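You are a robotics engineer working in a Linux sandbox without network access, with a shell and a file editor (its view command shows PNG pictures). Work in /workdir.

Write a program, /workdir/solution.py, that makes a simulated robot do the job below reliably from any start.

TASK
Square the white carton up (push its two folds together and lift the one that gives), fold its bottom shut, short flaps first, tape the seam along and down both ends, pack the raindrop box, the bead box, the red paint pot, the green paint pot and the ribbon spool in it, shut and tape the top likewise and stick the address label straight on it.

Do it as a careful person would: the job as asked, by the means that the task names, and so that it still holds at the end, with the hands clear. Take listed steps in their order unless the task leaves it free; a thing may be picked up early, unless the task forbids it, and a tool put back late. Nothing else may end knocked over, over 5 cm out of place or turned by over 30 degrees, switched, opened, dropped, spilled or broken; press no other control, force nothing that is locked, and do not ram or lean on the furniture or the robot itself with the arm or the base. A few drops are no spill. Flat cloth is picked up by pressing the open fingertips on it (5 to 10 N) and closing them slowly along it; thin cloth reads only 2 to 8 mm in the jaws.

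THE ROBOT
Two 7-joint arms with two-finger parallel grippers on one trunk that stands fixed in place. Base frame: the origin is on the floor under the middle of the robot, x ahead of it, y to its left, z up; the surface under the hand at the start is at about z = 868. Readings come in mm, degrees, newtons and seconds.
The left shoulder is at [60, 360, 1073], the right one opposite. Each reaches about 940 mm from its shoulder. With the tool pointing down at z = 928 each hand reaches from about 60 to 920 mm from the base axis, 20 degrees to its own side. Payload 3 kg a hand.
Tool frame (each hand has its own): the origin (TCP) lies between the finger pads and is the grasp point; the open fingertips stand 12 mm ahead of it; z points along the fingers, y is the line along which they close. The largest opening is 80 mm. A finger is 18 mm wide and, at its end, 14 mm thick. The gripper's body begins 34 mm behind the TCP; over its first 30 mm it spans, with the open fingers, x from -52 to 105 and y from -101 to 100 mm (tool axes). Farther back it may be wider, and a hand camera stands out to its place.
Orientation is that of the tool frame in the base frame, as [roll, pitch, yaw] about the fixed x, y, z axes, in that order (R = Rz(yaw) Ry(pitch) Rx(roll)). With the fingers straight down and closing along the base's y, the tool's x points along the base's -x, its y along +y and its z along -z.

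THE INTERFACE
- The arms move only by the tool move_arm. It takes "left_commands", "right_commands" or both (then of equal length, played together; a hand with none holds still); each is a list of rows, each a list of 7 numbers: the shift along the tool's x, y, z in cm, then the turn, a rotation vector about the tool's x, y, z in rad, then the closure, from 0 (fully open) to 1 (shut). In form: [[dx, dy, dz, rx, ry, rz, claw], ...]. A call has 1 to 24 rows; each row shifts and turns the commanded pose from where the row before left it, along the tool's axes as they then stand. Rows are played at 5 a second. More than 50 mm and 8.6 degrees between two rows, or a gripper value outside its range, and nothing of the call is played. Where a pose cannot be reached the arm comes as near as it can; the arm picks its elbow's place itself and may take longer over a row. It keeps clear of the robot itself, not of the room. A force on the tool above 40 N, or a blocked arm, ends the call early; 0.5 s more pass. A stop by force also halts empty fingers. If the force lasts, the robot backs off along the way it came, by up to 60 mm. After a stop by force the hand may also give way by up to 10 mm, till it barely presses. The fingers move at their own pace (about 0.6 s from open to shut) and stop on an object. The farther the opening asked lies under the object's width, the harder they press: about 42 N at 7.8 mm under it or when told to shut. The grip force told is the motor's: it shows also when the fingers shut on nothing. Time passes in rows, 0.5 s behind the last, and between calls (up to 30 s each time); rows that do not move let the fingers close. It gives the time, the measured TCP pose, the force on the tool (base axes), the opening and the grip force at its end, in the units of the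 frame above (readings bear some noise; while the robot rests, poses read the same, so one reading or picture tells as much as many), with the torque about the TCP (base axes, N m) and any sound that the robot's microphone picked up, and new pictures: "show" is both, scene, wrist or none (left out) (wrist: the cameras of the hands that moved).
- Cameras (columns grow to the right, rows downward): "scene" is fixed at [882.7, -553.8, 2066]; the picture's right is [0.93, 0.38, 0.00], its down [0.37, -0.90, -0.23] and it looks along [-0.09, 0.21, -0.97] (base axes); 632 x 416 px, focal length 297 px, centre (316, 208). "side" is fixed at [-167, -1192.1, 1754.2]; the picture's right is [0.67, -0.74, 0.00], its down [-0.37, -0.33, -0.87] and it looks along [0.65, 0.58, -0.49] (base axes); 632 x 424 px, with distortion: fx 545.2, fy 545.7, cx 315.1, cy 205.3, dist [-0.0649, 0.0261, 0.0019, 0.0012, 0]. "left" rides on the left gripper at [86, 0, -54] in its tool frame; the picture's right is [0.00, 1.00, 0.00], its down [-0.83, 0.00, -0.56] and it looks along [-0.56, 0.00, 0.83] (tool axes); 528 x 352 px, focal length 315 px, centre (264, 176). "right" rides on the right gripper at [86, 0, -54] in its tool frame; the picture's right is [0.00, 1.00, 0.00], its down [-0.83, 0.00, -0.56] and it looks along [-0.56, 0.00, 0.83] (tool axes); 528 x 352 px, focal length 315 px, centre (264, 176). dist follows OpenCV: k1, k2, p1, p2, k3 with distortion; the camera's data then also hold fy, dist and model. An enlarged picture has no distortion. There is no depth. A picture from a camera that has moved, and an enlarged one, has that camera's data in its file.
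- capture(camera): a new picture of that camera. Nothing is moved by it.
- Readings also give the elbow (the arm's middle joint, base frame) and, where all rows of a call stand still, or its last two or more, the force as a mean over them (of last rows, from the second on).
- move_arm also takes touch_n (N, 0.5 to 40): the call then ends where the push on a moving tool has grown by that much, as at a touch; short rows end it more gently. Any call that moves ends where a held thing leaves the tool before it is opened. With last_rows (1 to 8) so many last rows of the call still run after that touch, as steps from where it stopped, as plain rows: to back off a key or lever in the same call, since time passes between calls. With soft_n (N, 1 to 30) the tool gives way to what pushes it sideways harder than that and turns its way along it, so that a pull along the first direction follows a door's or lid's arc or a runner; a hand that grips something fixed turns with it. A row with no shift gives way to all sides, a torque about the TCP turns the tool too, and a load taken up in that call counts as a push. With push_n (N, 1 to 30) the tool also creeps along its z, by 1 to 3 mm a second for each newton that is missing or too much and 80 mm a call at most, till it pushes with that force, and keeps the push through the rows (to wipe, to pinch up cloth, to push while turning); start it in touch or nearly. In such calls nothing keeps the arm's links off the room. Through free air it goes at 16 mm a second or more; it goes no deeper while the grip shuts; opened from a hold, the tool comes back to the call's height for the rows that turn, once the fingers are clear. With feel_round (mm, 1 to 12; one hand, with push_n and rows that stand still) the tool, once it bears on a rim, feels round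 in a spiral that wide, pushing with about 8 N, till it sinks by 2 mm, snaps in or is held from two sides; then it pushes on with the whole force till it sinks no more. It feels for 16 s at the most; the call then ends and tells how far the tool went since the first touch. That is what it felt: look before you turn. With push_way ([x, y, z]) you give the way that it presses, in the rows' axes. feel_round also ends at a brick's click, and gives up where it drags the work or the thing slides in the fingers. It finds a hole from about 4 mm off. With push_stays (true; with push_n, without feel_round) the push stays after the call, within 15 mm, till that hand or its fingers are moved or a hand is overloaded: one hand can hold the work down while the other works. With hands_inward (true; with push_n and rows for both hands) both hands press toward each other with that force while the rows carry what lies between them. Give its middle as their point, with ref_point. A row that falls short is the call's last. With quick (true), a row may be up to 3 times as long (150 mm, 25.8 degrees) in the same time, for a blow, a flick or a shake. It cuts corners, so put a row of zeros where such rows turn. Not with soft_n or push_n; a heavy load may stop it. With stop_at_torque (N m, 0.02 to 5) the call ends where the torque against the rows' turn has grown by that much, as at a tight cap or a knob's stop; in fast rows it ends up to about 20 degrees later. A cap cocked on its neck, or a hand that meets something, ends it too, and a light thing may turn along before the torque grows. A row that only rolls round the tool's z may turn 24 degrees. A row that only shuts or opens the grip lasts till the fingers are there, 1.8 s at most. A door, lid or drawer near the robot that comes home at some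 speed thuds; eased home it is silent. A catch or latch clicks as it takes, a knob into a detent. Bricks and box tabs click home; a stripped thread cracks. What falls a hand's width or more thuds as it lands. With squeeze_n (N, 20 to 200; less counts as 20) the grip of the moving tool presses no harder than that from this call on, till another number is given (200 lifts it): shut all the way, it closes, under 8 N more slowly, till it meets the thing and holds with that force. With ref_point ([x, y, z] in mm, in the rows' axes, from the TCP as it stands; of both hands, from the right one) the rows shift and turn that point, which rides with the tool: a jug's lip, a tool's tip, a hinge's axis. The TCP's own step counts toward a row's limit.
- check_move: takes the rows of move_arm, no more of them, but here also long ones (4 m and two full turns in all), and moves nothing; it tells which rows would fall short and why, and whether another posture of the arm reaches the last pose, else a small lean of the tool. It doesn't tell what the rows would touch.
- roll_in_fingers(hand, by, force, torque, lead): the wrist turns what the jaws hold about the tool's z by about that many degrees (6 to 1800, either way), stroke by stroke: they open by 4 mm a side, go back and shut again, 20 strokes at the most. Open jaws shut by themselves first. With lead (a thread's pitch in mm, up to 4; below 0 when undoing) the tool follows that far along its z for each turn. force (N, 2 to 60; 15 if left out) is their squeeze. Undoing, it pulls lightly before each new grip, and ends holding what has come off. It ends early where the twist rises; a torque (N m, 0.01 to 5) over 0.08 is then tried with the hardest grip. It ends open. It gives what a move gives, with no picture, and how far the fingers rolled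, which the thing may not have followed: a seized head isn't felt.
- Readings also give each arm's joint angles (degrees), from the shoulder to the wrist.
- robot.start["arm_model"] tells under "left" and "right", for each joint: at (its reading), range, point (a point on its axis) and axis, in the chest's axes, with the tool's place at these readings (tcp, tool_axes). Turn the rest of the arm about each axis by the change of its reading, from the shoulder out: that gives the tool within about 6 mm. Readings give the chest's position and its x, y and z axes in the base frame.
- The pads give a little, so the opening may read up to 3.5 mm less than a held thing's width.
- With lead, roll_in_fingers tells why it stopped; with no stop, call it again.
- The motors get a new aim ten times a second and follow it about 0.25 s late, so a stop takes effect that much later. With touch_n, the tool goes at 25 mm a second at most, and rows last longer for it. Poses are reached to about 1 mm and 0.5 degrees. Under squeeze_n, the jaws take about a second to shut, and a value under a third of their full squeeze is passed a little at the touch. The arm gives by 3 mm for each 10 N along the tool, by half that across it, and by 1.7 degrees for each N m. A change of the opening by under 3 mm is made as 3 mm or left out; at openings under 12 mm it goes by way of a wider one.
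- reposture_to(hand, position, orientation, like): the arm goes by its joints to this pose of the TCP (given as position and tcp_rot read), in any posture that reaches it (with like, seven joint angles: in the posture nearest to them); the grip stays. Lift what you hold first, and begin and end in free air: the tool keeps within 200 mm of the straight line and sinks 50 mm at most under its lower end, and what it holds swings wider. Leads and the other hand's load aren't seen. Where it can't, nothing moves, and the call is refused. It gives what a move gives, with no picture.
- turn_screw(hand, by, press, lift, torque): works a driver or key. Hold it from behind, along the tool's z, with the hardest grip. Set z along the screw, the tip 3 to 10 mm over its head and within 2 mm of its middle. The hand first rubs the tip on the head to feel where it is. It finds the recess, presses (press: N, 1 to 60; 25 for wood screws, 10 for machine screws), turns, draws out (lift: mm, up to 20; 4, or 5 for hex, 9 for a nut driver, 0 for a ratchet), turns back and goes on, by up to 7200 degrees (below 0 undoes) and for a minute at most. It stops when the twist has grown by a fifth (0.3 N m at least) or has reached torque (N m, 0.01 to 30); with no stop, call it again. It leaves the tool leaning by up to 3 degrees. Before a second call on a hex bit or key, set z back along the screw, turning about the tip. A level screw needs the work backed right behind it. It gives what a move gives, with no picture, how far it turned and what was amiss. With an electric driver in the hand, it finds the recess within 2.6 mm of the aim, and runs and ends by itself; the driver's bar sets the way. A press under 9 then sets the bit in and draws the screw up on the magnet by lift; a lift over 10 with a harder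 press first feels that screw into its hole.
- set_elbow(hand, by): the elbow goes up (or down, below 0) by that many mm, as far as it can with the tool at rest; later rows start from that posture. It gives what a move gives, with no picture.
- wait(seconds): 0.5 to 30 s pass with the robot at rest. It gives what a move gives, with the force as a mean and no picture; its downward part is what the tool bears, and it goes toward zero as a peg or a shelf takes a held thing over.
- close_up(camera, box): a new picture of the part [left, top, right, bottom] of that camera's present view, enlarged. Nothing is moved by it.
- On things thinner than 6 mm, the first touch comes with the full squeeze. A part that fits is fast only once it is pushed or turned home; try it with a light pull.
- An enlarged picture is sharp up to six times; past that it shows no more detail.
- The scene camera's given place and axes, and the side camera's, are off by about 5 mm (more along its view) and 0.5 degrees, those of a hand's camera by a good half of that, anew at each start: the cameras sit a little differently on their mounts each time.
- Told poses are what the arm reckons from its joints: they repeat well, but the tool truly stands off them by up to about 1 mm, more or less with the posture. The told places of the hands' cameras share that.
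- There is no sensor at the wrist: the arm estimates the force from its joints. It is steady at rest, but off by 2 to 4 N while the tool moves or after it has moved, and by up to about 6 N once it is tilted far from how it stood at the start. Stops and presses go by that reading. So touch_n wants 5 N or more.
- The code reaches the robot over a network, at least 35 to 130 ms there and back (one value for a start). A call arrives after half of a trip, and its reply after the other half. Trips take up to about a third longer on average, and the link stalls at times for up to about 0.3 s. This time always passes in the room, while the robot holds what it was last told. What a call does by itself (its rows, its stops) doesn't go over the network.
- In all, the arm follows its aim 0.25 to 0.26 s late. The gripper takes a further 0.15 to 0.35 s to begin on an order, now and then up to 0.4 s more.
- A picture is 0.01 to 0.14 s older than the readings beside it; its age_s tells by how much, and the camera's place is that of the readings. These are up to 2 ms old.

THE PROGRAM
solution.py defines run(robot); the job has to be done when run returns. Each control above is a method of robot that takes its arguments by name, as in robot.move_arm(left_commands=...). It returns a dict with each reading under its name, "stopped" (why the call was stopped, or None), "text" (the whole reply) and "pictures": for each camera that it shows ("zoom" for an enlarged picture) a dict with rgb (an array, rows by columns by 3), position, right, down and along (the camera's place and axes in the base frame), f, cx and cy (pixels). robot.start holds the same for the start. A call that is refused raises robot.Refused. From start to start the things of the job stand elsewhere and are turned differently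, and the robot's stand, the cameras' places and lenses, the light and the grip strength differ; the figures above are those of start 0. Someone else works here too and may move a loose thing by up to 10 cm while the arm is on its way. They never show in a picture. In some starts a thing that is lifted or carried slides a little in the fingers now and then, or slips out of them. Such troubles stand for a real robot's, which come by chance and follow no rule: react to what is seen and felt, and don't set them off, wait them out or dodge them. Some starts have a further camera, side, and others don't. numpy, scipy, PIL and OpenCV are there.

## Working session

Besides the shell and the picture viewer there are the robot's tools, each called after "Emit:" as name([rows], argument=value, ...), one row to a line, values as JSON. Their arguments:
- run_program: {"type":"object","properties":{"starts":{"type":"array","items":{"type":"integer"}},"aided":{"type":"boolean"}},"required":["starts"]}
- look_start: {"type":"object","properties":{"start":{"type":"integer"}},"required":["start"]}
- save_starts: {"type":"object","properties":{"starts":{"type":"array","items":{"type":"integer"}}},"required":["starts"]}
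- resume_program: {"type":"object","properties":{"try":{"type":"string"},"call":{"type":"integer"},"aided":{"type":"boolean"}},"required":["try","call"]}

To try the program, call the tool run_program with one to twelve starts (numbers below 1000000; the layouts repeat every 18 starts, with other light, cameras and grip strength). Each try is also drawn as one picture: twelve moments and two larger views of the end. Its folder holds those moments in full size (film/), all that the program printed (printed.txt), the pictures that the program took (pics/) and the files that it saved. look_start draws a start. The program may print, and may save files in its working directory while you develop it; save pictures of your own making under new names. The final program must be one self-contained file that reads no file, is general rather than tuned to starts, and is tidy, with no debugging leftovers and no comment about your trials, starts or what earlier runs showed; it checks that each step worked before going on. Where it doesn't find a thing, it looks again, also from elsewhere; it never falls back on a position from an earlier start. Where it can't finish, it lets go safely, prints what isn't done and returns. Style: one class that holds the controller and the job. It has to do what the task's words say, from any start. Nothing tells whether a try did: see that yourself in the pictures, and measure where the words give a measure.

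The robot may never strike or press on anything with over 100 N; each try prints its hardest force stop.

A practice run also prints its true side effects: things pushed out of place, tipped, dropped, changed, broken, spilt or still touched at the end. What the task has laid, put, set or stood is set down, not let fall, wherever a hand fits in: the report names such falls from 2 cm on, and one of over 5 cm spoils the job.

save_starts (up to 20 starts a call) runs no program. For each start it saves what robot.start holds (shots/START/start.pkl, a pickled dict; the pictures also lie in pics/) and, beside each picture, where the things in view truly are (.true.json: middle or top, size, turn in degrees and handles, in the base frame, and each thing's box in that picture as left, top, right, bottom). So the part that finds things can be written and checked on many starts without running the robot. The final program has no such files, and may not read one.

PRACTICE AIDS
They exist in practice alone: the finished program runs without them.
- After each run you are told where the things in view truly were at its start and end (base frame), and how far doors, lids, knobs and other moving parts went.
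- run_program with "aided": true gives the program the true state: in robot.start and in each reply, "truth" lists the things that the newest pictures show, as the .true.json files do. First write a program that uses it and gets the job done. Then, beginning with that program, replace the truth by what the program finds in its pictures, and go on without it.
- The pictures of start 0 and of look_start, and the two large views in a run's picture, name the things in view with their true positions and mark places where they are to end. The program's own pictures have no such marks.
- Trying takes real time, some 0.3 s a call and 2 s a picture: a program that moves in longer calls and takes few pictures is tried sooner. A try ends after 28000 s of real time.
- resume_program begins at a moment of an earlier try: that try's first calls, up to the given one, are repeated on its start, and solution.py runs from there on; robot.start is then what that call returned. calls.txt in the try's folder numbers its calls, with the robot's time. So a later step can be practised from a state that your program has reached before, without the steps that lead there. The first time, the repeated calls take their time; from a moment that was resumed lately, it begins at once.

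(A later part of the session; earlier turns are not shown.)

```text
truly, parts that move: white carton left bottom flap turns from 90 (shut) to 0 (open) degrees: 0 at the start, -1.4 to 107 on the way, 89.8 at the end; white carton front bottom flap turns from 90 (shut) to 0 (open) degrees: 0 at the start, -20.1 to 90.2 on the way, 90 at the end; white carton left wall turns from 90 (shut) to 0 (open) degrees: 2 at the start, 2 to 95.6 on the way, 89.9 at the end; white carton back bottom flap turns from 90 (shut) to 0 (open) degrees: 0 at the start, -20.5 to 90.2 on the way, 90 at the end; white carton back wall turns from 90 (shut) to 0 (open) degrees: 178 at the start, 84.4 to 178 on the way, 90.1 at the end; white carton left top flap turns from 90 (shut) to 0 (open) degrees: 0 at the start, 0 to 103.2 on the way, 89.8 at the end; white carton front top flap turns from 90 (shut) to 0 (open) degrees: 0 at the start, -17.3 to 90.2 on the way, 90 at the end; white carton back top flap turns from 90 (shut) to 0 (open) degrees: 0 at the start, -17.3 to 90.2 on the way, 89.6 at the end
The carton is packed, taped and labelled.

start 9005: the program ran to its end; ended at 1377 s after 862 calls; force stops 0; side effects: none; picture: runs/118_start9005/film.png
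truly, at the start (base frame, mm): white carton middle [557.0, -238.0, 870.0], turned -89.0 degrees; raindrop box middle [563.0, -57.0, 884.0], turned 42.0 degrees; white carton inside top [518.0, -239.0, 971.0], turned -89.0 degrees; bead box middle [551.0, 173.0, 885.0], turned 36.0 degrees; red paint pot middle [422.0, -64.0, 890.0], turned -17.0 degrees; green paint pot middle [499.0, 43.0, 890.0], turned 160.0 degrees; ribbon spool middle [631.0, 45.0, 881.0], turned 176.0 degrees; address label middle [730.0, 12.0, 943.0], turned -106.0 degrees; white carton back wall middle [563.0, -438.0, 881.0], turned to 178.0 degrees (shut 90.0, open 0.0); white carton back top flap middle [659.0, -436.0, 881.0], turned to 0.0 degrees (shut 90.0, open 0.0); white carton right wall middle [563.0, -454.0, 873.0], turned to 2.0 degrees (shut 90.0, open 0.0); label feeder middle [752.0, 5.0, 905.0], turned -106.0 degrees; white carton back bottom flap middle [466.0, -441.0, 881.0], turned to 0.0 degrees (shut 90.0, open 0.0); white carton left wall middle [557.0, -223.0, 877.0], turned to 2.0 degrees (shut 90.0, open 0.0); white carton left top flap middle [649.0, -221.0, 877.0], turned to 0.0 degrees (shut 90.0, open 0.0); white carton front top flap middle [654.0, -236.0, 870.0], turned to 0.0 degrees (shut 90.0, open 0.0)
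truly, at the end (base frame, mm): white carton middle [516.0, -101.0, 915.0], turned 15.0 degrees; raindrop box middle [558.0, -255.0, 891.0], turned 14.0 degrees; white carton inside top [542.0, -199.0, 876.0], turned 15.0 degrees; bead box middle [525.0, -127.0, 893.0], turned 105.0 degrees; red paint pot middle [566.0, -179.0, 898.0], turned 63.0 degrees; green paint pot middle [515.0, -193.0, 898.0], turned -47.0 degrees; ribbon spool middle [554.0, -235.0, 920.0], turned 100.0 degrees; address label middle [526.0, -152.0, 963.0], turned -75.0 degrees; open cardboard box middle [667.0, 528.0, 988.0], turned -87.0 degrees; white carton left top flap middle [480.0, -215.0, 957.0], turned to 89.8 degrees (shut 90.0, open 0.0); white carton back top flap middle [560.0, -248.0, 961.0], turned to 89.7 degrees (shut 90.0, open 0.0); white carton left wall middle [431.0, -229.0, 915.0], turned to 88.6 degrees (shut 90.0, open 0.0); white carton back wall middle [573.0, -297.0, 915.0], turned to 91.4 degrees (shut 90.0, open 0.0); red tape gun middle [567.0, -631.0, 897.0], turned 15.0 degrees
truly, parts that move: white carton back wall turns from 90 (shut) to 0 (open) degrees: 178 at the start, 75.8 to 178 on the way, 91.4 at the end; white carton back top flap turns from 90 (shut) to 0 (open) degrees: 0 at the start, -17.2 to 90.2 on the way, 89.7 at the end; white carton right wall turns from 90 (shut) to 0 (open) degrees: 2 at the start, 2 to 104.2 on the way, 88.6 at the end; white carton back bottom flap turns from 90 (shut) to 0 (open) degrees: 0 at the start, -23.3 to 90.2 on the way, 90 at the end; white carton left wall turns from 90 (shut) to 0 (open) degrees: 2 at the start, 2 to 104.2 on the way, 88.6 at the end; white carton left top flap turns from 90 (shut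) to 0 (open) degrees: 0 at the start, -0.1 to 103.1 on the way, 89.8 at the end; white carton front top flap turns from 90 (shut) to 0 (open) degrees: 0 at the start, -17.6 to 90.2 on the way, 90 at the end; white carton right bottom flap turns from 90 (shut) to 0 (open) degrees: -0 at the start, -1.3 to 105.8 on the way, 89.8 at the end
The carton is packed, taped and labelled.

start 9007: the program ran to its end; ended at 1477 s after 907 calls; force stops 0; side effects: none; picture: runs/118_start9007/film.png
truly, at the start (base frame, mm): white carton middle [660.0, -130.0, 870.0], turned -90.0 degrees; raindrop box middle [650.0, 55.0, 884.0], turned -87.0 degrees; white carton inside top [620.0, -130.0, 971.0], turned -90.0 degrees; bead box middle [719.0, 172.0, 885.0], turned 91.0 degrees; red paint pot middle [608.0, 285.0, 890.0], turned 53.0 degrees; green paint pot middle [545.0, 125.0, 890.0], turned -90.0 degrees; ribbon spool middle [645.0, 167.0, 881.0], turned -178.0 degrees; address label middle [808.0, 100.0, 943.0], turned -90.0 degrees; white carton left bottom flap middle [568.0, -115.0, 877.0], turned to 0.0 degrees (shut 90.0, open 0.0); white carton front bottom flap middle [564.0, -130.0, 870.0], turned to 0.0 degrees (shut 90.0, open 0.0); white carton left wall middle [660.0, -115.0, 877.0], turned to 2.0 degrees (shut 90.0, open 0.0); white carton back bottom flap middle [564.0, -330.0, 881.0], turned to 0.0 degrees (shut 90.0, open 0.0); white carton back wall middle [660.0, -330.0, 881.0], turned to 178.0 degrees (shut 90.0, open 0.0); white carton right bottom flap middle [567.0, -345.0, 873.0], turned to -0.0 degrees (shut 90.0, open 0.0); white carton right wall middle [660.0, -345.0, 873.0], turned to 2.0 degrees (shut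 90.0, open 0.0); white carton left top flap middle [752.0, -115.0, 877.0], turned to 0.0 degrees (shut 90.0, open 0.0)
truly, at the end (base frame, mm): white carton middle [595.0, -23.0, 915.0], turned 11.0 degrees; raindrop box middle [628.0, -177.0, 891.0], turned -169.0 degrees; white carton inside top [614.0, -123.0, 876.0], turned 11.0 degrees; bead box middle [603.0, -50.0, 893.0], turned -79.0 degrees; red paint pot middle [642.0, -104.0, 898.0], turned 110.0 degrees; green paint pot middle [591.0, -116.0, 898.0], turned 130.0 degrees; ribbon spool middle [625.0, -161.0, 920.0], turned 103.0 degrees; address label middle [604.0, -70.0, 963.0], turned -79.0 degrees
truly, parts that move: white carton left bottom flap turns from 90 (shut) to 0 (open) degrees: 0 at the start, 0 to 107.7 on the way, 89.8 at the end; white carton front bottom flap turns from 90 (shut) to 0 (open) degrees: 0 at the start, -23.9 to 90.2 on the way, 90 at the end; white carton left wall turns from 90 (shut) to 0 (open) degrees: 2 at the start, 2 to 105.1 on the way, 89.8 at the end; white carton back bottom flap turns from 90 (shut) to 0 (open) degrees: 0 at the start, -24.5 to 90.2 on the way, 90 at the end; white carton back wall turns from 90 (shut) to 0 (open) degrees: 178 at the start, 74.9 to 178 on the way, 90.2 at the end; white carton right bottom flap turns from 90 (shut) to 0 (open) degrees: -0 at the start, -0 to 106.6 on the way, 89.8 at the end; white carton right wall turns from 90 (shut) to 0 (open) degrees: 2 at the start, 2 to 105.1 on the way, 89.8 at the end; white carton left top flap turns from 90 (shut) to 0 (open) degrees: 0 at the start, 0 to 103.2 on the way, 89.8 at the end
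Setback: the green paint pot slipped out
The carton is packed, taped and labelled.

start 9008: the program ran to its end; ended at 1481 s after 958 calls; force stops 1, the hardest at 40 N; side effects: none; picture: runs/118_start9008/film.png
truly, at the start (base frame, mm): raindrop box middle [450.0, 10.0, 884.0], turned -150.0 degrees; white carton inside top [520.0, -280.0, 971.0], turned -90.0 degrees; bead box middle [606.0, -15.0, 885.0], turned -148.0 degrees; red paint pot middle [426.0, 121.0, 890.0], turned 10.0 degrees; green paint pot middle [607.0, 82.0, 890.0], turned 20.0 degrees; ribbon spool middle [508.0, 117.0, 881.0], turned 32.0 degrees; address label middle [708.0, -50.0, 943.0], turned -90.0 degrees; white carton left bottom flap middle [468.0, -265.0, 877.0], turned to 0.0 degrees (shut 90.0, open 0.0); white carton front bottom flap middle [464.0, -280.0, 870.0], turned to 0.0 degrees (shut 90.0, open 0.0); white carton left wall middle [560.0, -265.0, 877.0], turned to 2.0 degrees (shut 90.0, open 0.0); label feeder middle [731.0, -50.0, 905.0], turned -90.0 degrees; white carton back bottom flap middle [464.0, -480.0, 881.0], turned to 0.0 degrees (shut 90.0, open 0.0); white carton right bottom flap middle [468.0, -495.0, 873.0], turned to -0.0 degrees (shut 90.0, open 0.0); white carton back wall middle [560.0, -480.0, 881.0], turned to 178.0 degrees (shut 90.0, open 0.0); white carton left top flap middle [652.0, -265.0, 877.0], turned to 0.0 degrees (shut 90.0, open 0.0); white carton front top flap middle [656.0, -280.0, 870.0], turned to 0.0 degrees (shut 90.0, open 0.0)
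truly, at the end (base frame, mm): white carton middle [483.0, -160.0, 915.0], turned 16.0 degrees; raindrop box middle [531.0, -315.0, 891.0], turned -164.0 degrees; white carton inside top [511.0, -258.0, 876.0], turned 16.0 degrees; bead box middle [496.0, -189.0, 893.0], turned -74.0 degrees; red paint pot middle [538.0, -241.0, 898.0], turned 71.0 degrees; green paint pot middle [487.0, -255.0, 898.0], turned 170.0 degrees; ribbon spool middle [528.0, -298.0, 920.0], turned -42.0 degrees; address label middle [493.0, -213.0, 963.0], turned -74.0 degrees; white carton left top flap middle [450.0, -274.0, 957.0], turned to 89.8 degrees (shut 90.0, open 0.0); white carton back top flap middle [531.0, -306.0, 961.0], turned to 89.7 degrees (shut 90.0, open 0.0); white carton left wall middle [402.0, -290.0, 915.0], turned to 88.2 degrees (shut 90.0, open 0.0); white carton back wall middle [545.0, -354.0, 915.0], turned to 91.8 degrees (shut 90.0, open 0.0); open cardboard box middle [667.0, 478.0, 988.0], turned -87.0 degrees; white carton front top flap middle [497.0, -209.0, 961.0], turned to 90.0 degrees (shut 90.0, open 0.0); white carton right top flap middle [578.0, -240.0, 957.0], turned to 89.8 degrees (shut 90.0, open 0.0); white carton left bottom flap middle [450.0, -274.0, 873.0], turned to 89.8 degrees (shut 90.0, open 0.0)
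truly, parts that move: white carton left bottom flap turns from 90 (shut) to 0 (open) degrees: 0 at the start, 0 to 107 on the way, 89.8 at the end; white carton front bottom flap turns from 90 (shut) to 0 (open) degrees: 0 at the start, -22.9 to 90.2 on the way, 90 at the end; white carton left wall turns from 90 (shut) to 0 (open) degrees: 2 at the start, 2 to 103.8 on the way, 88.2 at the end; white carton back bottom flap turns from 90 (shut) to 0 (open) degrees: 0 at the start, -23.2 to 90.2 on the way, 90 at the end; white carton right bottom flap turns from 90 (shut) to 0 (open) degrees: -0 at the start, -0.8 to 105.2 on the way, 89.8 at the end; white carton back wall turns from 90 (shut) to 0 (open) degrees: 178 at the start, 76.2 to 178 on the way, 91.8 at the end; white carton left top flap turns from 90 (shut) to 0 (open) degrees: 0 at the start, 0 to 103.2 on the way, 89.8 at the end; white carton front top flap turns from 90 (shut) to 0 (open) degrees: 0 at the start, -17.7 to 90.2 on the way, 90 at the end
Setback: stopped in row 6 (right hand): the held thing left the tool; the commanded pose is now the measured one
The carton is packed, taped and labelled.

start 9010: the program ran to its end; ended at 1573 s after 950 calls; force stops 2, the hardest at 40 N; side effects: none; picture: runs/118_start9010/film.png
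truly, at the start (base frame, mm): white carton middle [648.0, -262.0, 870.0], turned -92.0 degrees; raindrop box middle [709.0, -88.0, 884.0], turned 175.0 degrees; white carton inside top [608.0, -260.0, 971.0], turned -92.0 degrees; bead box middle [573.0, 106.0, 885.0], turned -63.0 degrees; red paint pot middle [564.0, -9.0, 890.0], turned -129.0 degrees; green paint pot middle [482.0, 126.0, 890.0], turned 12.0 degrees; ribbon spool middle [481.0, -62.0, 881.0], turned 162.0 degrees; address label middle [753.0, 78.0, 943.0], turned -62.0 degrees; white carton left bottom flap middle [556.0, -243.0, 877.0], turned to 0.0 degrees (shut 90.0, open 0.0); white carton front bottom flap middle [552.0, -258.0, 870.0], turned to 0.0 degrees (shut 90.0, open 0.0); white carton left wall middle [649.0, -247.0, 877.0], turned to 2.0 degrees (shut 90.0, open 0.0); white carton back bottom flap middle [544.0, -458.0, 881.0], turned to 0.0 degrees (shut 90.0, open 0.0); label feeder middle [773.0, 88.0, 905.0], turned -62.0 degrees; white carton right bottom flap middle [547.0, -473.0, 873.0], turned to -0.0 degrees (shut 90.0, open 0.0); white carton back wall middle [640.0, -461.0, 881.0], turned to 178.0 degrees (shut 90.0, open 0.0); white carton left top flap middle [741.0, -250.0, 877.0], turned to 0.0 degrees (shut 90.0, open 0.0)
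truly, at the end (base frame, mm): white carton middle [544.0, -91.0, 915.0], turned 13.0 degrees; raindrop box middle [585.0, -242.0, 891.0], turned 14.0 degrees; white carton inside top [568.0, -190.0, 876.0], turned 13.0 degrees; bead box middle [555.0, -118.0, 893.0], turned 104.0 degrees; red paint pot middle [594.0, -169.0, 898.0], turned 89.0 degrees; green paint pot middle [542.0, -182.0, 898.0], turned 161.0 degrees; ribbon spool middle [581.0, -228.0, 920.0], turned -144.0 degrees; address label middle [560.0, -139.0, 963.0], turned -76.0 degrees; white carton left top flap middle [506.0, -203.0, 957.0], turned to 89.8 degrees (shut 90.0, open 0.0); white carton back top flap middle [585.0, -239.0, 961.0], turned to 89.7 degrees (shut 90.0, open 0.0); white carton left wall middle [457.0, -216.0, 915.0], turned to 88.2 degrees (shut 90.0, open 0.0); open cardboard box middle [717.0, 528.0, 988.0], turned -87.0 degrees; white carton back wall middle [597.0, -288.0, 915.0], turned to 91.8 degrees (shut 90.0, open 0.0)
truly, parts that move: white carton left bottom flap turns from 90 (shut) to 0 (open) degrees: 0 at the start, 0 to 107.3 on the way, 89.8 at the end; white carton front bottom flap turns from 90 (shut) to 0 (open) degrees: 0 at the start, -22.2 to 90.2 on the way, 90 at the end; white carton left wall turns from 90 (shut) to 0 (open) degrees: 2 at the start, 2 to 103.6 on the way, 88.2 at the end; white carton back bottom flap turns from 90 (shut) to 0 (open) degrees: 0 at the start, -23.6 to 90.2 on the way, 90 at the end; white carton right bottom flap turns from 90 (shut) to 0 (open) degrees: -0 at the start, -0.9 to 107 on the way, 89.8 at the end; white carton back wall turns from 90 (shut) to 0 (open) degrees: 178 at the start, 76.4 to 178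 on the way, 91.8 at the end; white carton left top flap turns from 90 (shut) to 0 (open) degrees: 0 at the start, 0 to 103.2 on the way, 89.8 at the end; third bench drawer slides from 0 (shut) to 360 (open) mm: 0 at the start, 0 to 0 on the way, 0 at the end
The carton is packed, taped and labelled.

start 9011: the program ran to its end; ended at 1419 s after 899 calls; force stops 0; side effects: none; picture: runs/118_start9011/film.png
truly, at the start (base frame, mm): white carton middle [660.0, -130.0, 870.0], turned -90.0 degrees; raindrop box middle [707.0, 53.0, 884.0], turned -52.0 degrees; white carton inside top [620.0, -130.0, 971.0], turned -90.0 degrees; bead box middle [682.0, 155.0, 885.0], turned -31.0 degrees; red paint pot middle [522.0, 42.0, 890.0], turned -38.0 degrees; green paint pot middle [527.0, 277.0, 890.0], turned 173.0 degrees; ribbon spool middle [711.0, 240.0, 881.0], turned -138.0 degrees; address label middle [808.0, 100.0, 943.0], turned -90.0 degrees; white carton left bottom flap middle [568.0, -115.0, 877.0], turned to 0.0 degrees (shut 90.0, open 0.0); white carton left wall middle [660.0, -115.0, 877.0], turned to 2.0 degrees (shut 90.0, open 0.0); white carton front bottom flap middle [564.0, -130.0, 870.0], turned to 0.0 degrees (shut 90.0, open 0.0); white carton back bottom flap middle [564.0, -330.0, 881.0], turned to 0.0 degrees (shut 90.0, open 0.0); white carton back wall middle [660.0, -330.0, 881.0], turned to 178.0 degrees (shut 90.0, open 0.0); white carton right bottom flap middle [567.0, -345.0, 873.0], turned to -0.0 degrees (shut 90.0, open 0.0); white carton right wall middle [660.0, -345.0, 873.0], turned to 2.0 degrees (shut 90.0, open 0.0); white carton left top flap middle [752.0, -115.0, 877.0], turned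 to 0.0 degrees (shut 90.0, open 0.0)
truly, at the end (base frame, mm): white carton middle [594.0, -24.0, 915.0], turned 9.0 degrees; raindrop box middle [625.0, -180.0, 891.0], turned -171.0 degrees; white carton inside top [611.0, -125.0, 876.0], turned 9.0 degrees; bead box middle [603.0, -51.0, 893.0], turned -80.0 degrees; red paint pot middle [641.0, -107.0, 898.0], turned 16.0 degrees; green paint pot middle [588.0, -117.0, 898.0], turned -43.0 degrees; ribbon spool middle [623.0, -164.0, 920.0], turned 174.0 degrees; address label middle [604.0, -74.0, 963.0], turned -81.0 degrees
truly, parts that move: white carton left bottom flap turns from 90 (shut) to 0 (open) degrees: 0 at the start, 0 to 106.3 on the way, 89.8 at the end; white carton left wall turns from 90 (shut) to 0 (open) degrees: 2 at the start, 2 to 103.9 on the way, 88.4 at the end; white carton front bottom flap turns from 90 (shut) to 0 (open) degrees: 0 at the start, -22.5 to 90.2 on the way, 90 at the end; white carton back bottom flap turns from 90 (shut) to 0 (open) degrees: 0 at the start, -24.1 to 90.3 on the way, 90 at the end; white carton back wall turns from 90 (shut) to 0 (open) degrees: 178 at the start, 76.1 to 178 on the way, 91.6 at the end; white carton right bottom flap turns from 90 (shut) to 0 (open) degrees: -0 at the start, -0.5 to 106.8 on the way, 89.8 at the end; white carton right wall turns from 90 (shut) to 0 (open) degrees: 2 at the start, 2 to 103.9 on the way, 88.4 at the end; white carton left top flap turns from 90 (shut) to 0 (open) degrees: 0 at the start, 0 to 103.2 on the way, 89.8 at the end
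The carton is packed, taped and labelled.

start 9013: the program ran to its end; ended at 1424 s after 903 calls; force stops 0; side effects: none; picture: runs/118_start9013/film.png
truly, at the start (base frame, mm): white carton middle [660.0, -80.0, 870.0], turned -90.0 degrees; raindrop box middle [681.0, 88.0, 884.0], turned 57.0 degrees; white carton inside top [620.0, -80.0, 971.0], turned -90.0 degrees; bead box middle [653.0, 230.0, 885.0], turned -104.0 degrees; red paint pot middle [560.0, 86.0, 890.0], turned 61.0 degrees; green paint pot middle [641.0, 294.0, 890.0], turned 172.0 degrees; ribbon spool middle [526.0, 324.0, 881.0], turned 68.0 degrees; address label middle [808.0, 150.0, 943.0], turned -90.0 degrees; white carton back bottom flap middle [564.0, -280.0, 881.0], turned to 0.0 degrees (shut 90.0, open 0.0); white carton right bottom flap middle [568.0, -295.0, 873.0], turned to -0.0 degrees (shut 90.0, open 0.0); white carton left bottom flap middle [568.0, -65.0, 877.0], turned to 0.0 degrees (shut 90.0, open 0.0); white carton front bottom flap middle [564.0, -80.0, 870.0], turned to 0.0 degrees (shut 90.0, open 0.0); white carton back wall middle [660.0, -280.0, 881.0], turned to 178.0 degrees (shut 90.0, open 0.0); white carton right wall middle [660.0, -295.0, 873.0], turned to 2.0 degrees (shut 90.0, open 0.0); white carton left wall middle [660.0, -65.0, 877.0], turned to 2.0 degrees (shut 90.0, open 0.0); label feeder middle [831.0, 150.0, 905.0], turned -90.0 degrees
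truly, at the end (base frame, mm): white carton middle [599.0, 20.0, 915.0], turned 12.0 degrees; raindrop box middle [632.0, -134.0, 891.0], turned 11.0 degrees; white carton inside top [620.0, -79.0, 876.0], turned 12.0 degrees; bead box middle [606.0, -6.0, 893.0], turned 102.0 degrees; red paint pot middle [645.0, -60.0, 898.0], turned 117.0 degrees; green paint pot middle [593.0, -71.0, 898.0], turned -46.0 degrees; ribbon spool middle [629.0, -118.0, 920.0], turned -11.0 degrees; address label middle [610.0, -30.0, 963.0], turned -79.0 degrees
truly, parts that move: white carton back bottom flap turns from 90 (shut) to 0 (open) degrees: 0 at the start, -24.6 to 90.2 on the way, 90 at the end; white carton right bottom flap turns from 90 (shut) to 0 (open) degrees: -0 at the start, -0 to 107.9 on the way, 89.8 at the end; white carton left bottom flap turns from 90 (shut) to 0 (open) degrees: 0 at the start, 0 to 107.5 on the way, 89.8 at the end; white carton front bottom flap turns from 90 (shut) to 0 (open) degrees: 0 at the start, -23.7 to 90.2 on the way, 90 at the end; white carton back wall turns from 90 (shut) to 0 (open) degrees: 178 at the start, 75.5 to 178 on the way, 91.4 at the end; white carton right wall turns from 90 (shut) to 0 (open) degrees: 2 at the start, 2 to 104.5 on the way, 88.6 at the end; white carton left wall turns from 90 (shut) to 0 (open) degrees: 2 at the start, 2 to 104.5 on the way, 88.6 at the end; white carton left top flap turns from 90 (shut) to 0 (open) degrees: 0 at the start, 0 to 103.1 on the way, 89.8 at the end
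Setback: stopped in row 6 (right hand): the held thing left the tool; the commanded pose is now the measured one
The carton is packed, taped and labelled.

start 9014: the program ran to its end; ended at 1573 s after 980 calls; force stops 0; side effects: none; picture: runs/118_start9014/film.png
truly, at the start (base frame, mm): white carton middle [587.0, -229.0, 870.0], turned -91.0 degrees; raindrop box middle [644.0, -29.0, 884.0], turned -102.0 degrees; white carton inside top [547.0, -228.0, 971.0], turned -91.0 degrees; bead box middle [668.0, 90.0, 885.0], turned -113.0 degrees; red paint pot middle [536.0, -44.0, 890.0], turned -139.0 degrees; green paint pot middle [614.0, 173.0, 890.0], turned 144.0 degrees; ribbon spool middle [482.0, 42.0, 881.0], turned 22.0 degrees; address label middle [786.0, -31.0, 943.0], turned -118.0 degrees; white carton left bottom flap middle [495.0, -212.0, 877.0], turned to 0.0 degrees (shut 90.0, open 0.0); white carton front bottom flap middle [490.0, -227.0, 870.0], turned to 0.0 degrees (shut 90.0, open 0.0); white carton left wall middle [587.0, -214.0, 877.0], turned to 2.0 degrees (shut 90.0, open 0.0); white carton back bottom flap middle [486.0, -427.0, 881.0], turned to 0.0 degrees (shut 90.0, open 0.0); white carton back wall middle [583.0, -429.0, 881.0], turned to 178.0 degrees (shut 90.0, open 0.0); white carton right bottom flap middle [490.0, -442.0, 873.0], turned to -0.0 degrees (shut 90.0, open 0.0); label feeder middle [807.0, -41.0, 905.0], turned -118.0 degrees; white carton left top flap middle [679.0, -216.0, 877.0], turned to 0.0 degrees (shut 90.0, open 0.0)
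truly, at the end (base frame, mm): white carton middle [542.0, -109.0, 915.0], turned 12.0 degrees; raindrop box middle [576.0, -265.0, 891.0], turned -168.0 degrees; white carton inside top [563.0, -208.0, 876.0], turned 12.0 degrees; bead box middle [549.0, -136.0, 893.0], turned 102.0 degrees; red paint pot middle [588.0, -191.0, 898.0], turned -1.0 degrees; green paint pot middle [536.0, -202.0, 898.0], turned -69.0 degrees; ribbon spool middle [573.0, -247.0, 920.0], turned 24.0 degrees; address label middle [554.0, -159.0, 963.0], turned -78.0 degrees; white carton left top flap middle [501.0, -220.0, 957.0], turned to 89.8 degrees (shut 90.0, open 0.0); white carton back top flap middle [579.0, -257.0, 961.0], turned to 89.7 degrees (shut 90.0, open 0.0); white carton left wall middle [451.0, -232.0, 915.0], turned to 88.2 degrees (shut 90.0, open 0.0); white carton back wall middle [589.0, -307.0, 915.0], turned to 91.8 degrees (shut 90.0, open 0.0); open cardboard box middle [717.0, 528.0, 988.0], turned -87.0 degrees
truly, parts that move: white carton left bottom flap turns from 90 (shut) to 0 (open) degrees: 0 at the start, 0 to 106.7 on the way, 89.8 at the end; white carton front bottom flap turns from 90 (shut) to 0 (open) degrees: 0 at the start, -24.4 to 90.2 on the way, 90 at the end; white carton left wall turns from 90 (shut) to 0 (open) degrees: 2 at the start, 2 to 104.8 on the way, 88.2 at the end; white carton back bottom flap turns from 90 (shut) to 0 (open) degrees: 0 at the start, -23.8 to 90.2 on the way, 90 at the end; white carton back wall turns from 90 (shut) to 0 (open) degrees: 178 at the start, 75.2 to 178 on the way, 91.8 at the end; white carton right bottom flap turns from 90 (shut) to 0 (open) degrees: -0 at the start, -0 to 107.6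 on the way, 89.8 at the end; white carton left top flap turns from 90 (shut) to 0 (open) degrees: 0 at the start, 0 to 103.2 on the way, 89.8 at the end; white carton right wall turns from 90 (shut) to 0 (open) degrees: 2 at the start, 2 to 104.8 on the way, 88.2 at the end
Setback: the tape does not stick
The carton is packed, taped and labelled.

start 9016: the program ran to its end; ended at 1641 s after 1056 calls; force stops 0; side effects: none; picture: runs/118_start9016/film.png
truly, at the start (base frame, mm): raindrop box middle [674.0, 168.0, 884.0], turned -52.0 degrees; white carton inside top [622.0, -278.0, 971.0], turned -108.0 degrees; bead box middle [566.0, 32.0, 885.0], turned 126.0 degrees; red paint pot middle [486.0, -194.0, 890.0], turned -109.0 degrees; green paint pot middle [567.0, -48.0, 890.0], turned -76.0 degrees; ribbon spool middle [653.0, -52.0, 881.0], turned -156.0 degrees; address label middle [805.0, -76.0, 943.0], turned -84.0 degrees; white carton back bottom flap middle [506.0, -451.0, 881.0], turned to 0.0 degrees (shut 90.0, open 0.0); white carton left bottom flap middle [576.0, -247.0, 877.0], turned to 0.0 degrees (shut 90.0, open 0.0); white carton front bottom flap middle [568.0, -260.0, 870.0], turned to 0.0 degrees (shut 90.0, open 0.0); white carton right bottom flap middle [505.0, -466.0, 873.0], turned to -0.0 degrees (shut 90.0, open 0.0); white carton back wall middle [598.0, -480.0, 881.0], turned to 178.0 degrees (shut 90.0, open 0.0); white carton left wall middle [664.0, -276.0, 877.0], turned to 2.0 degrees (shut 90.0, open 0.0); white carton right wall middle [593.0, -495.0, 873.0], turned to 2.0 degrees (shut 90.0, open 0.0); white carton left top flap middle [752.0, -304.0, 877.0], turned to 0.0 degrees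 (shut 90.0, open 0.0); white carton back top flap middle [690.0, -510.0, 881.0], turned to 0.0 degrees (shut 90.0, open 0.0)
truly, at the end (base frame, mm): white carton middle [516.0, -162.0, 915.0], turned 12.0 degrees; white carton inside top [537.0, -262.0, 876.0], turned 12.0 degrees; bead box middle [523.0, -192.0, 893.0], turned -78.0 degrees; red paint pot middle [562.0, -246.0, 898.0], turned -50.0 degrees; green paint pot middle [511.0, -257.0, 898.0], turned 42.0 degrees; ribbon spool middle [547.0, -303.0, 920.0], turned 126.0 degrees; address label middle [529.0, -215.0, 963.0], turned -79.0 degrees; white carton left top flap middle [474.0, -275.0, 957.0], turned to 89.8 degrees (shut 90.0, open 0.0); white carton back top flap middle [550.0, -311.0, 961.0], turned to 89.7 degrees (shut 90.0, open 0.0); white carton left wall middle [424.0, -286.0, 915.0], turned to 89.3 degrees (shut 90.0, open 0.0); white carton back wall middle [561.0, -361.0, 915.0], turned to 90.8 degrees (shut 90.0, open 0.0); white carton front top flap middle [526.0, -212.0, 961.0], turned to 90.0 degrees (shut 90.0, open 0.0); white carton right top flap middle [603.0, -248.0, 957.0], turned to 89.8 degrees (shut 90.0, open 0.0); white carton left bottom flap middle [474.0, -275.0, 873.0], turned to 89.8 degrees (shut 90.0, open 0.0); open cardboard box middle [717.0, 478.0, 988.0], turned -87.0 degrees; white carton back bottom flap middle [550.0, -311.0, 870.0], turned to 90.0 degrees (shut 90.0, open 0.0)
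truly, parts that move: white carton back bottom flap turns from 90 (shut) to 0 (open) degrees: 0 at the start, -23.7 to 90.2 on the way, 90 at the end; white carton left bottom flap turns from 90 (shut) to 0 (open) degrees: 0 at the start, 0 to 107.8 on the way, 89.8 at the end; white carton front bottom flap turns from 90 (shut) to 0 (open) degrees: 0 at the start, -22.5 to 90.2 on the way, 90 at the end; white carton right bottom flap turns from 90 (shut) to 0 (open) degrees: -0 at the start, -1.1 to 105.4 on the way, 89.8 at the end; white carton back wall turns from 90 (shut) to 0 (open) degrees: 178 at the start, 75.8 to 178 on the way, 90.8 at the end; white carton left wall turns from 90 (shut) to 0 (open) degrees: 2 at the start, 2 to 104.2 on the way, 89.3 at the end; white carton right wall turns from 90 (shut) to 0 (open) degrees: 2 at the start, 2 to 104.2 on the way, 89.2 at the end; white carton left top flap turns from 90 (shut) to 0 (open) degrees: 0 at the start, 0 to 103.2 on the way, 89.8 at the end
Setback: the tape does not stick
The carton is packed, taped and labelled.

start 9017: the program ran to its end; ended at 1327 s after 861 calls; force stops 0; side effects: none; picture: runs/118_start9017/film.png
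truly, at the start (base frame, mm): white carton middle [610.0, -80.0, 870.0], turned -90.0 degrees; raindrop box middle [645.0, 97.0, 884.0], turned 3.0 degrees; white carton inside top [570.0, -80.0, 971.0], turned -90.0 degrees; bead box middle [632.0, 287.0, 885.0], turned 33.0 degrees; red paint pot middle [499.0, 150.0, 890.0], turned -123.0 degrees; green paint pot middle [492.0, 313.0, 890.0], turned 19.0 degrees; ribbon spool middle [479.0, 242.0, 881.0], turned -117.0 degrees; address label middle [758.0, 150.0, 943.0], turned -90.0 degrees; white carton back wall middle [610.0, -280.0, 881.0], turned to 178.0 degrees (shut 90.0, open 0.0); white carton left wall middle [610.0, -65.0, 877.0], turned to 2.0 degrees (shut 90.0, open 0.0); white carton back bottom flap middle [514.0, -280.0, 881.0], turned to 0.0 degrees (shut 90.0, open 0.0); white carton left bottom flap middle [518.0, -65.0, 877.0], turned to 0.0 degrees (shut 90.0, open 0.0); white carton front bottom flap middle [514.0, -80.0, 870.0], turned to 0.0 degrees (shut 90.0, open 0.0); white carton right bottom flap middle [518.0, -295.0, 873.0], turned to -0.0 degrees (shut 90.0, open 0.0); white carton back top flap middle [706.0, -280.0, 881.0], turned to 0.0 degrees (shut 90.0, open 0.0); white carton left top flap middle [702.0, -65.0, 877.0], turned to 0.0 degrees (shut 90.0, open 0.0)
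truly, at the end (base frame, mm): white carton middle [560.0, 16.0, 915.0], turned 14.0 degrees; raindrop box middle [605.0, -139.0, 891.0], turned 14.0 degrees; white carton inside top [585.0, -83.0, 876.0], turned 14.0 degrees; bead box middle [572.0, -12.0, 893.0], turned 104.0 degrees; red paint pot middle [613.0, -65.0, 898.0], turned -25.0 degrees; green paint pot middle [563.0, -79.0, 898.0], turned 119.0 degrees; ribbon spool middle [601.0, -122.0, 920.0], turned 167.0 degrees; address label middle [570.0, -35.0, 963.0], turned -75.0 degrees; red tape gun middle [621.0, -514.0, 897.0], turned 10.0 degrees
truly, parts that move: white carton back wall turns from 90 (shut) to 0 (open) degrees: 178 at the start, 75.4 to 178 on the way, 91.8 at the end; white carton left wall turns from 90 (shut) to 0 (open) degrees: 2 at the start, 2 to 104.6 on the way, 88.2 at the end; white carton back bottom flap turns from 90 (shut) to 0 (open) degrees: 0 at the start, -23.5 to 90.2 on the way, 90 at the end; white carton left bottom flap turns from 90 (shut) to 0 (open) degrees: 0 at the start, 0 to 107.5 on the way, 89.8 at the end; white carton front bottom flap turns from 90 (shut) to 0 (open) degrees: 0 at the start, -23.3 to 90.2 on the way, 90 at the end; white carton right bottom flap turns from 90 (shut) to 0 (open) degrees: -0 at the start, -0 to 106.3 on the way, 89.8 at the end; white carton back top flap turns from 90 (shut) to 0 (open) degrees: 0 at the start, -17.4 to 90.2 on the way, 89.7 at the end; white carton left top flap turns from 90 (shut) to 0 (open) degrees: 0 at the start, -0.1 to 103.2 on the way, 89.8 at the end
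The carton is packed, taped and labelled.
```

```bash
cd /workdir/dev; cat chk.py; cat sheet.py; ls ../runs/118_start9016; ls ../runs/118_start9016/pics | grep png | tr '\n' ' '
```

```text
# unaided runs: per start: bottom taped (near end), before top folding (bottom's far tail, now near), end (near), end from the scene camera (far end)
import sys,glob,re,os,json,numpy as np,cv2
from PIL import Image,ImageDraw
tiles=[]
runs=[x for a in sys.argv[1:] for x in sorted(glob.glob(f'/workdir/runs/{a}*'))]
for r in runs:
    P=sorted((int(os.path.basename(f).split('_')[0]),os.path.basename(f)[:-4].split('_')[1],f) for f in glob.glob(r+'/pics/*.png'))
    pairs=[i for i in range(1,len(P)) if P[i][1]=='right' and P[i-1][1]=='left' and P[i][0]==P[i-1][0]+1]
    after=[k for k,i in enumerate(pairs) if i>6 and all(P[j][1]=='right' for j in range(i-6,i-1))]
    pick=[pairs[after[0]]] if after else []
    # the pair that follows the packing: first pair after the longest series of left pictures behind the first taping
    best=None
    for k in range(after[0]+2 if after else 1,len(pairs)):
        n=pairs[k]-pairs[k-1]
        if best is None or n>best[0]: best=(n,k)
    pick+=[pairs[min(best[1]+1,len(pairs)-1)],pairs[-1]]
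    for i in pick:
        im=Image.open(P[i][2]).convert('RGB').crop((150,0,400,250)).resize((190,190),Image.LANCZOS)
        ImageDraw.Draw(im).text((2,2),r[-4:]+' '+str(P[i][0]),fill=(255,255,0)); tiles.append(im)
    f=sorted(glob.glob(r+'/film/*.png'))[-1]; im=Image.open(f).convert('RGB'); a=np.asarray(im).astype(float)
    tiles.append(im.crop((300,90,500,290)).resize((190,190),Image.LANCZOS))
n=8; W=Image.new('RGB',(190*n,190*((len(tiles)+n-1)//n)))
for i,t in enumerate(tiles): W.paste(t,(190*(i%n),190*(i//n)))
W.save('/workdir/pics/s.png')
import sys,glob
from PIL import Image, ImageDraw
run=sorted(glob.glob('/workdir/runs/*'))[-1] if sys.argv[1]=='-' else glob.glob(f'/workdir/runs/{sys.argv[1]}*')[0]
cols=int(sys.argv[2]); names=[]
for a in sys.argv[3:]: names+=sorted(glob.glob(f'{run}/{a}.png'))
w,h=(632,421) if cols<=3 else (474,316)
W=Image.new('RGB',(w*cols,h*((len(names)+cols-1)//cols)))
for i,n in enumerate(names):
    im=Image.open(n).convert('RGB'); 
    if im.size[0]>w: im=im.resize((w,int(im.size[1]*w/im.size[0])),Image.LANCZOS)
    ImageDraw.Draw(im).text((4,4),n.split('/')[-1],fill=(255,255,0)); W.paste(im,(w*(i%cols),h*(i//cols)))
if names: W.save('/workdir/pics/s.png'); print(run,W.size)
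calls.txt
film
film.png
pics
printed.txt
solution.py
000_left.png 000_right.png 000_scene.png 000_side.png 005_left.png 006_right.png 008_left.png 009_right.png 011_left.png 012_right.png 016_left.png 018_left.png 022_left.png 044_left.png 047_left.png 052_right.png 076_left.png 078_left.png 084_right.png 1025_left.png 1026_right.png 1030_right.png 1036_right.png 1061_left.png 1062_right.png 1065_left.png 1071_left.png 107_left.png 111_right.png 1120_left.png 1121_right.png 114_right.png 137_left.png 140_left.png 141_right.png 171_left.png 172_right.png 176_left.png 177_right.png 239_left.png 240_right.png 271_left.png 272_right.png 343_left.png 344_right.png 347_right.png 366_right.png 369_right.png 375_right.png 378_right.png 380_right.png 382_right.png 400_right.png 464_left.png 465_right.png 470_right.png 475_right.png 515_left.png 517_left.png 519_left.png 521_left.png 523_left.png 526_left.png 527_right.png 555_left.png 556_right.png 560_left.png 579_left.png 582_left.png 602_left.png 605_left.png 625_left.png 629_left.png 648_left.png 651_left.png 670_left.png 675_left.png 676_right.png 701_left.png 702_right.png 778_left.png 779_right.png 783_right.png 800_right.png 803_right.png 808_right.png 811_right.png 813_right.png 815_right.png 833_right.png 909_left.png 910_right.png 913_left.png 914_right.png 917_right.png 934_right.png 937_right.png 942_right.png 945_right.png 947_right.png 949_right.png 962_right.png 
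```

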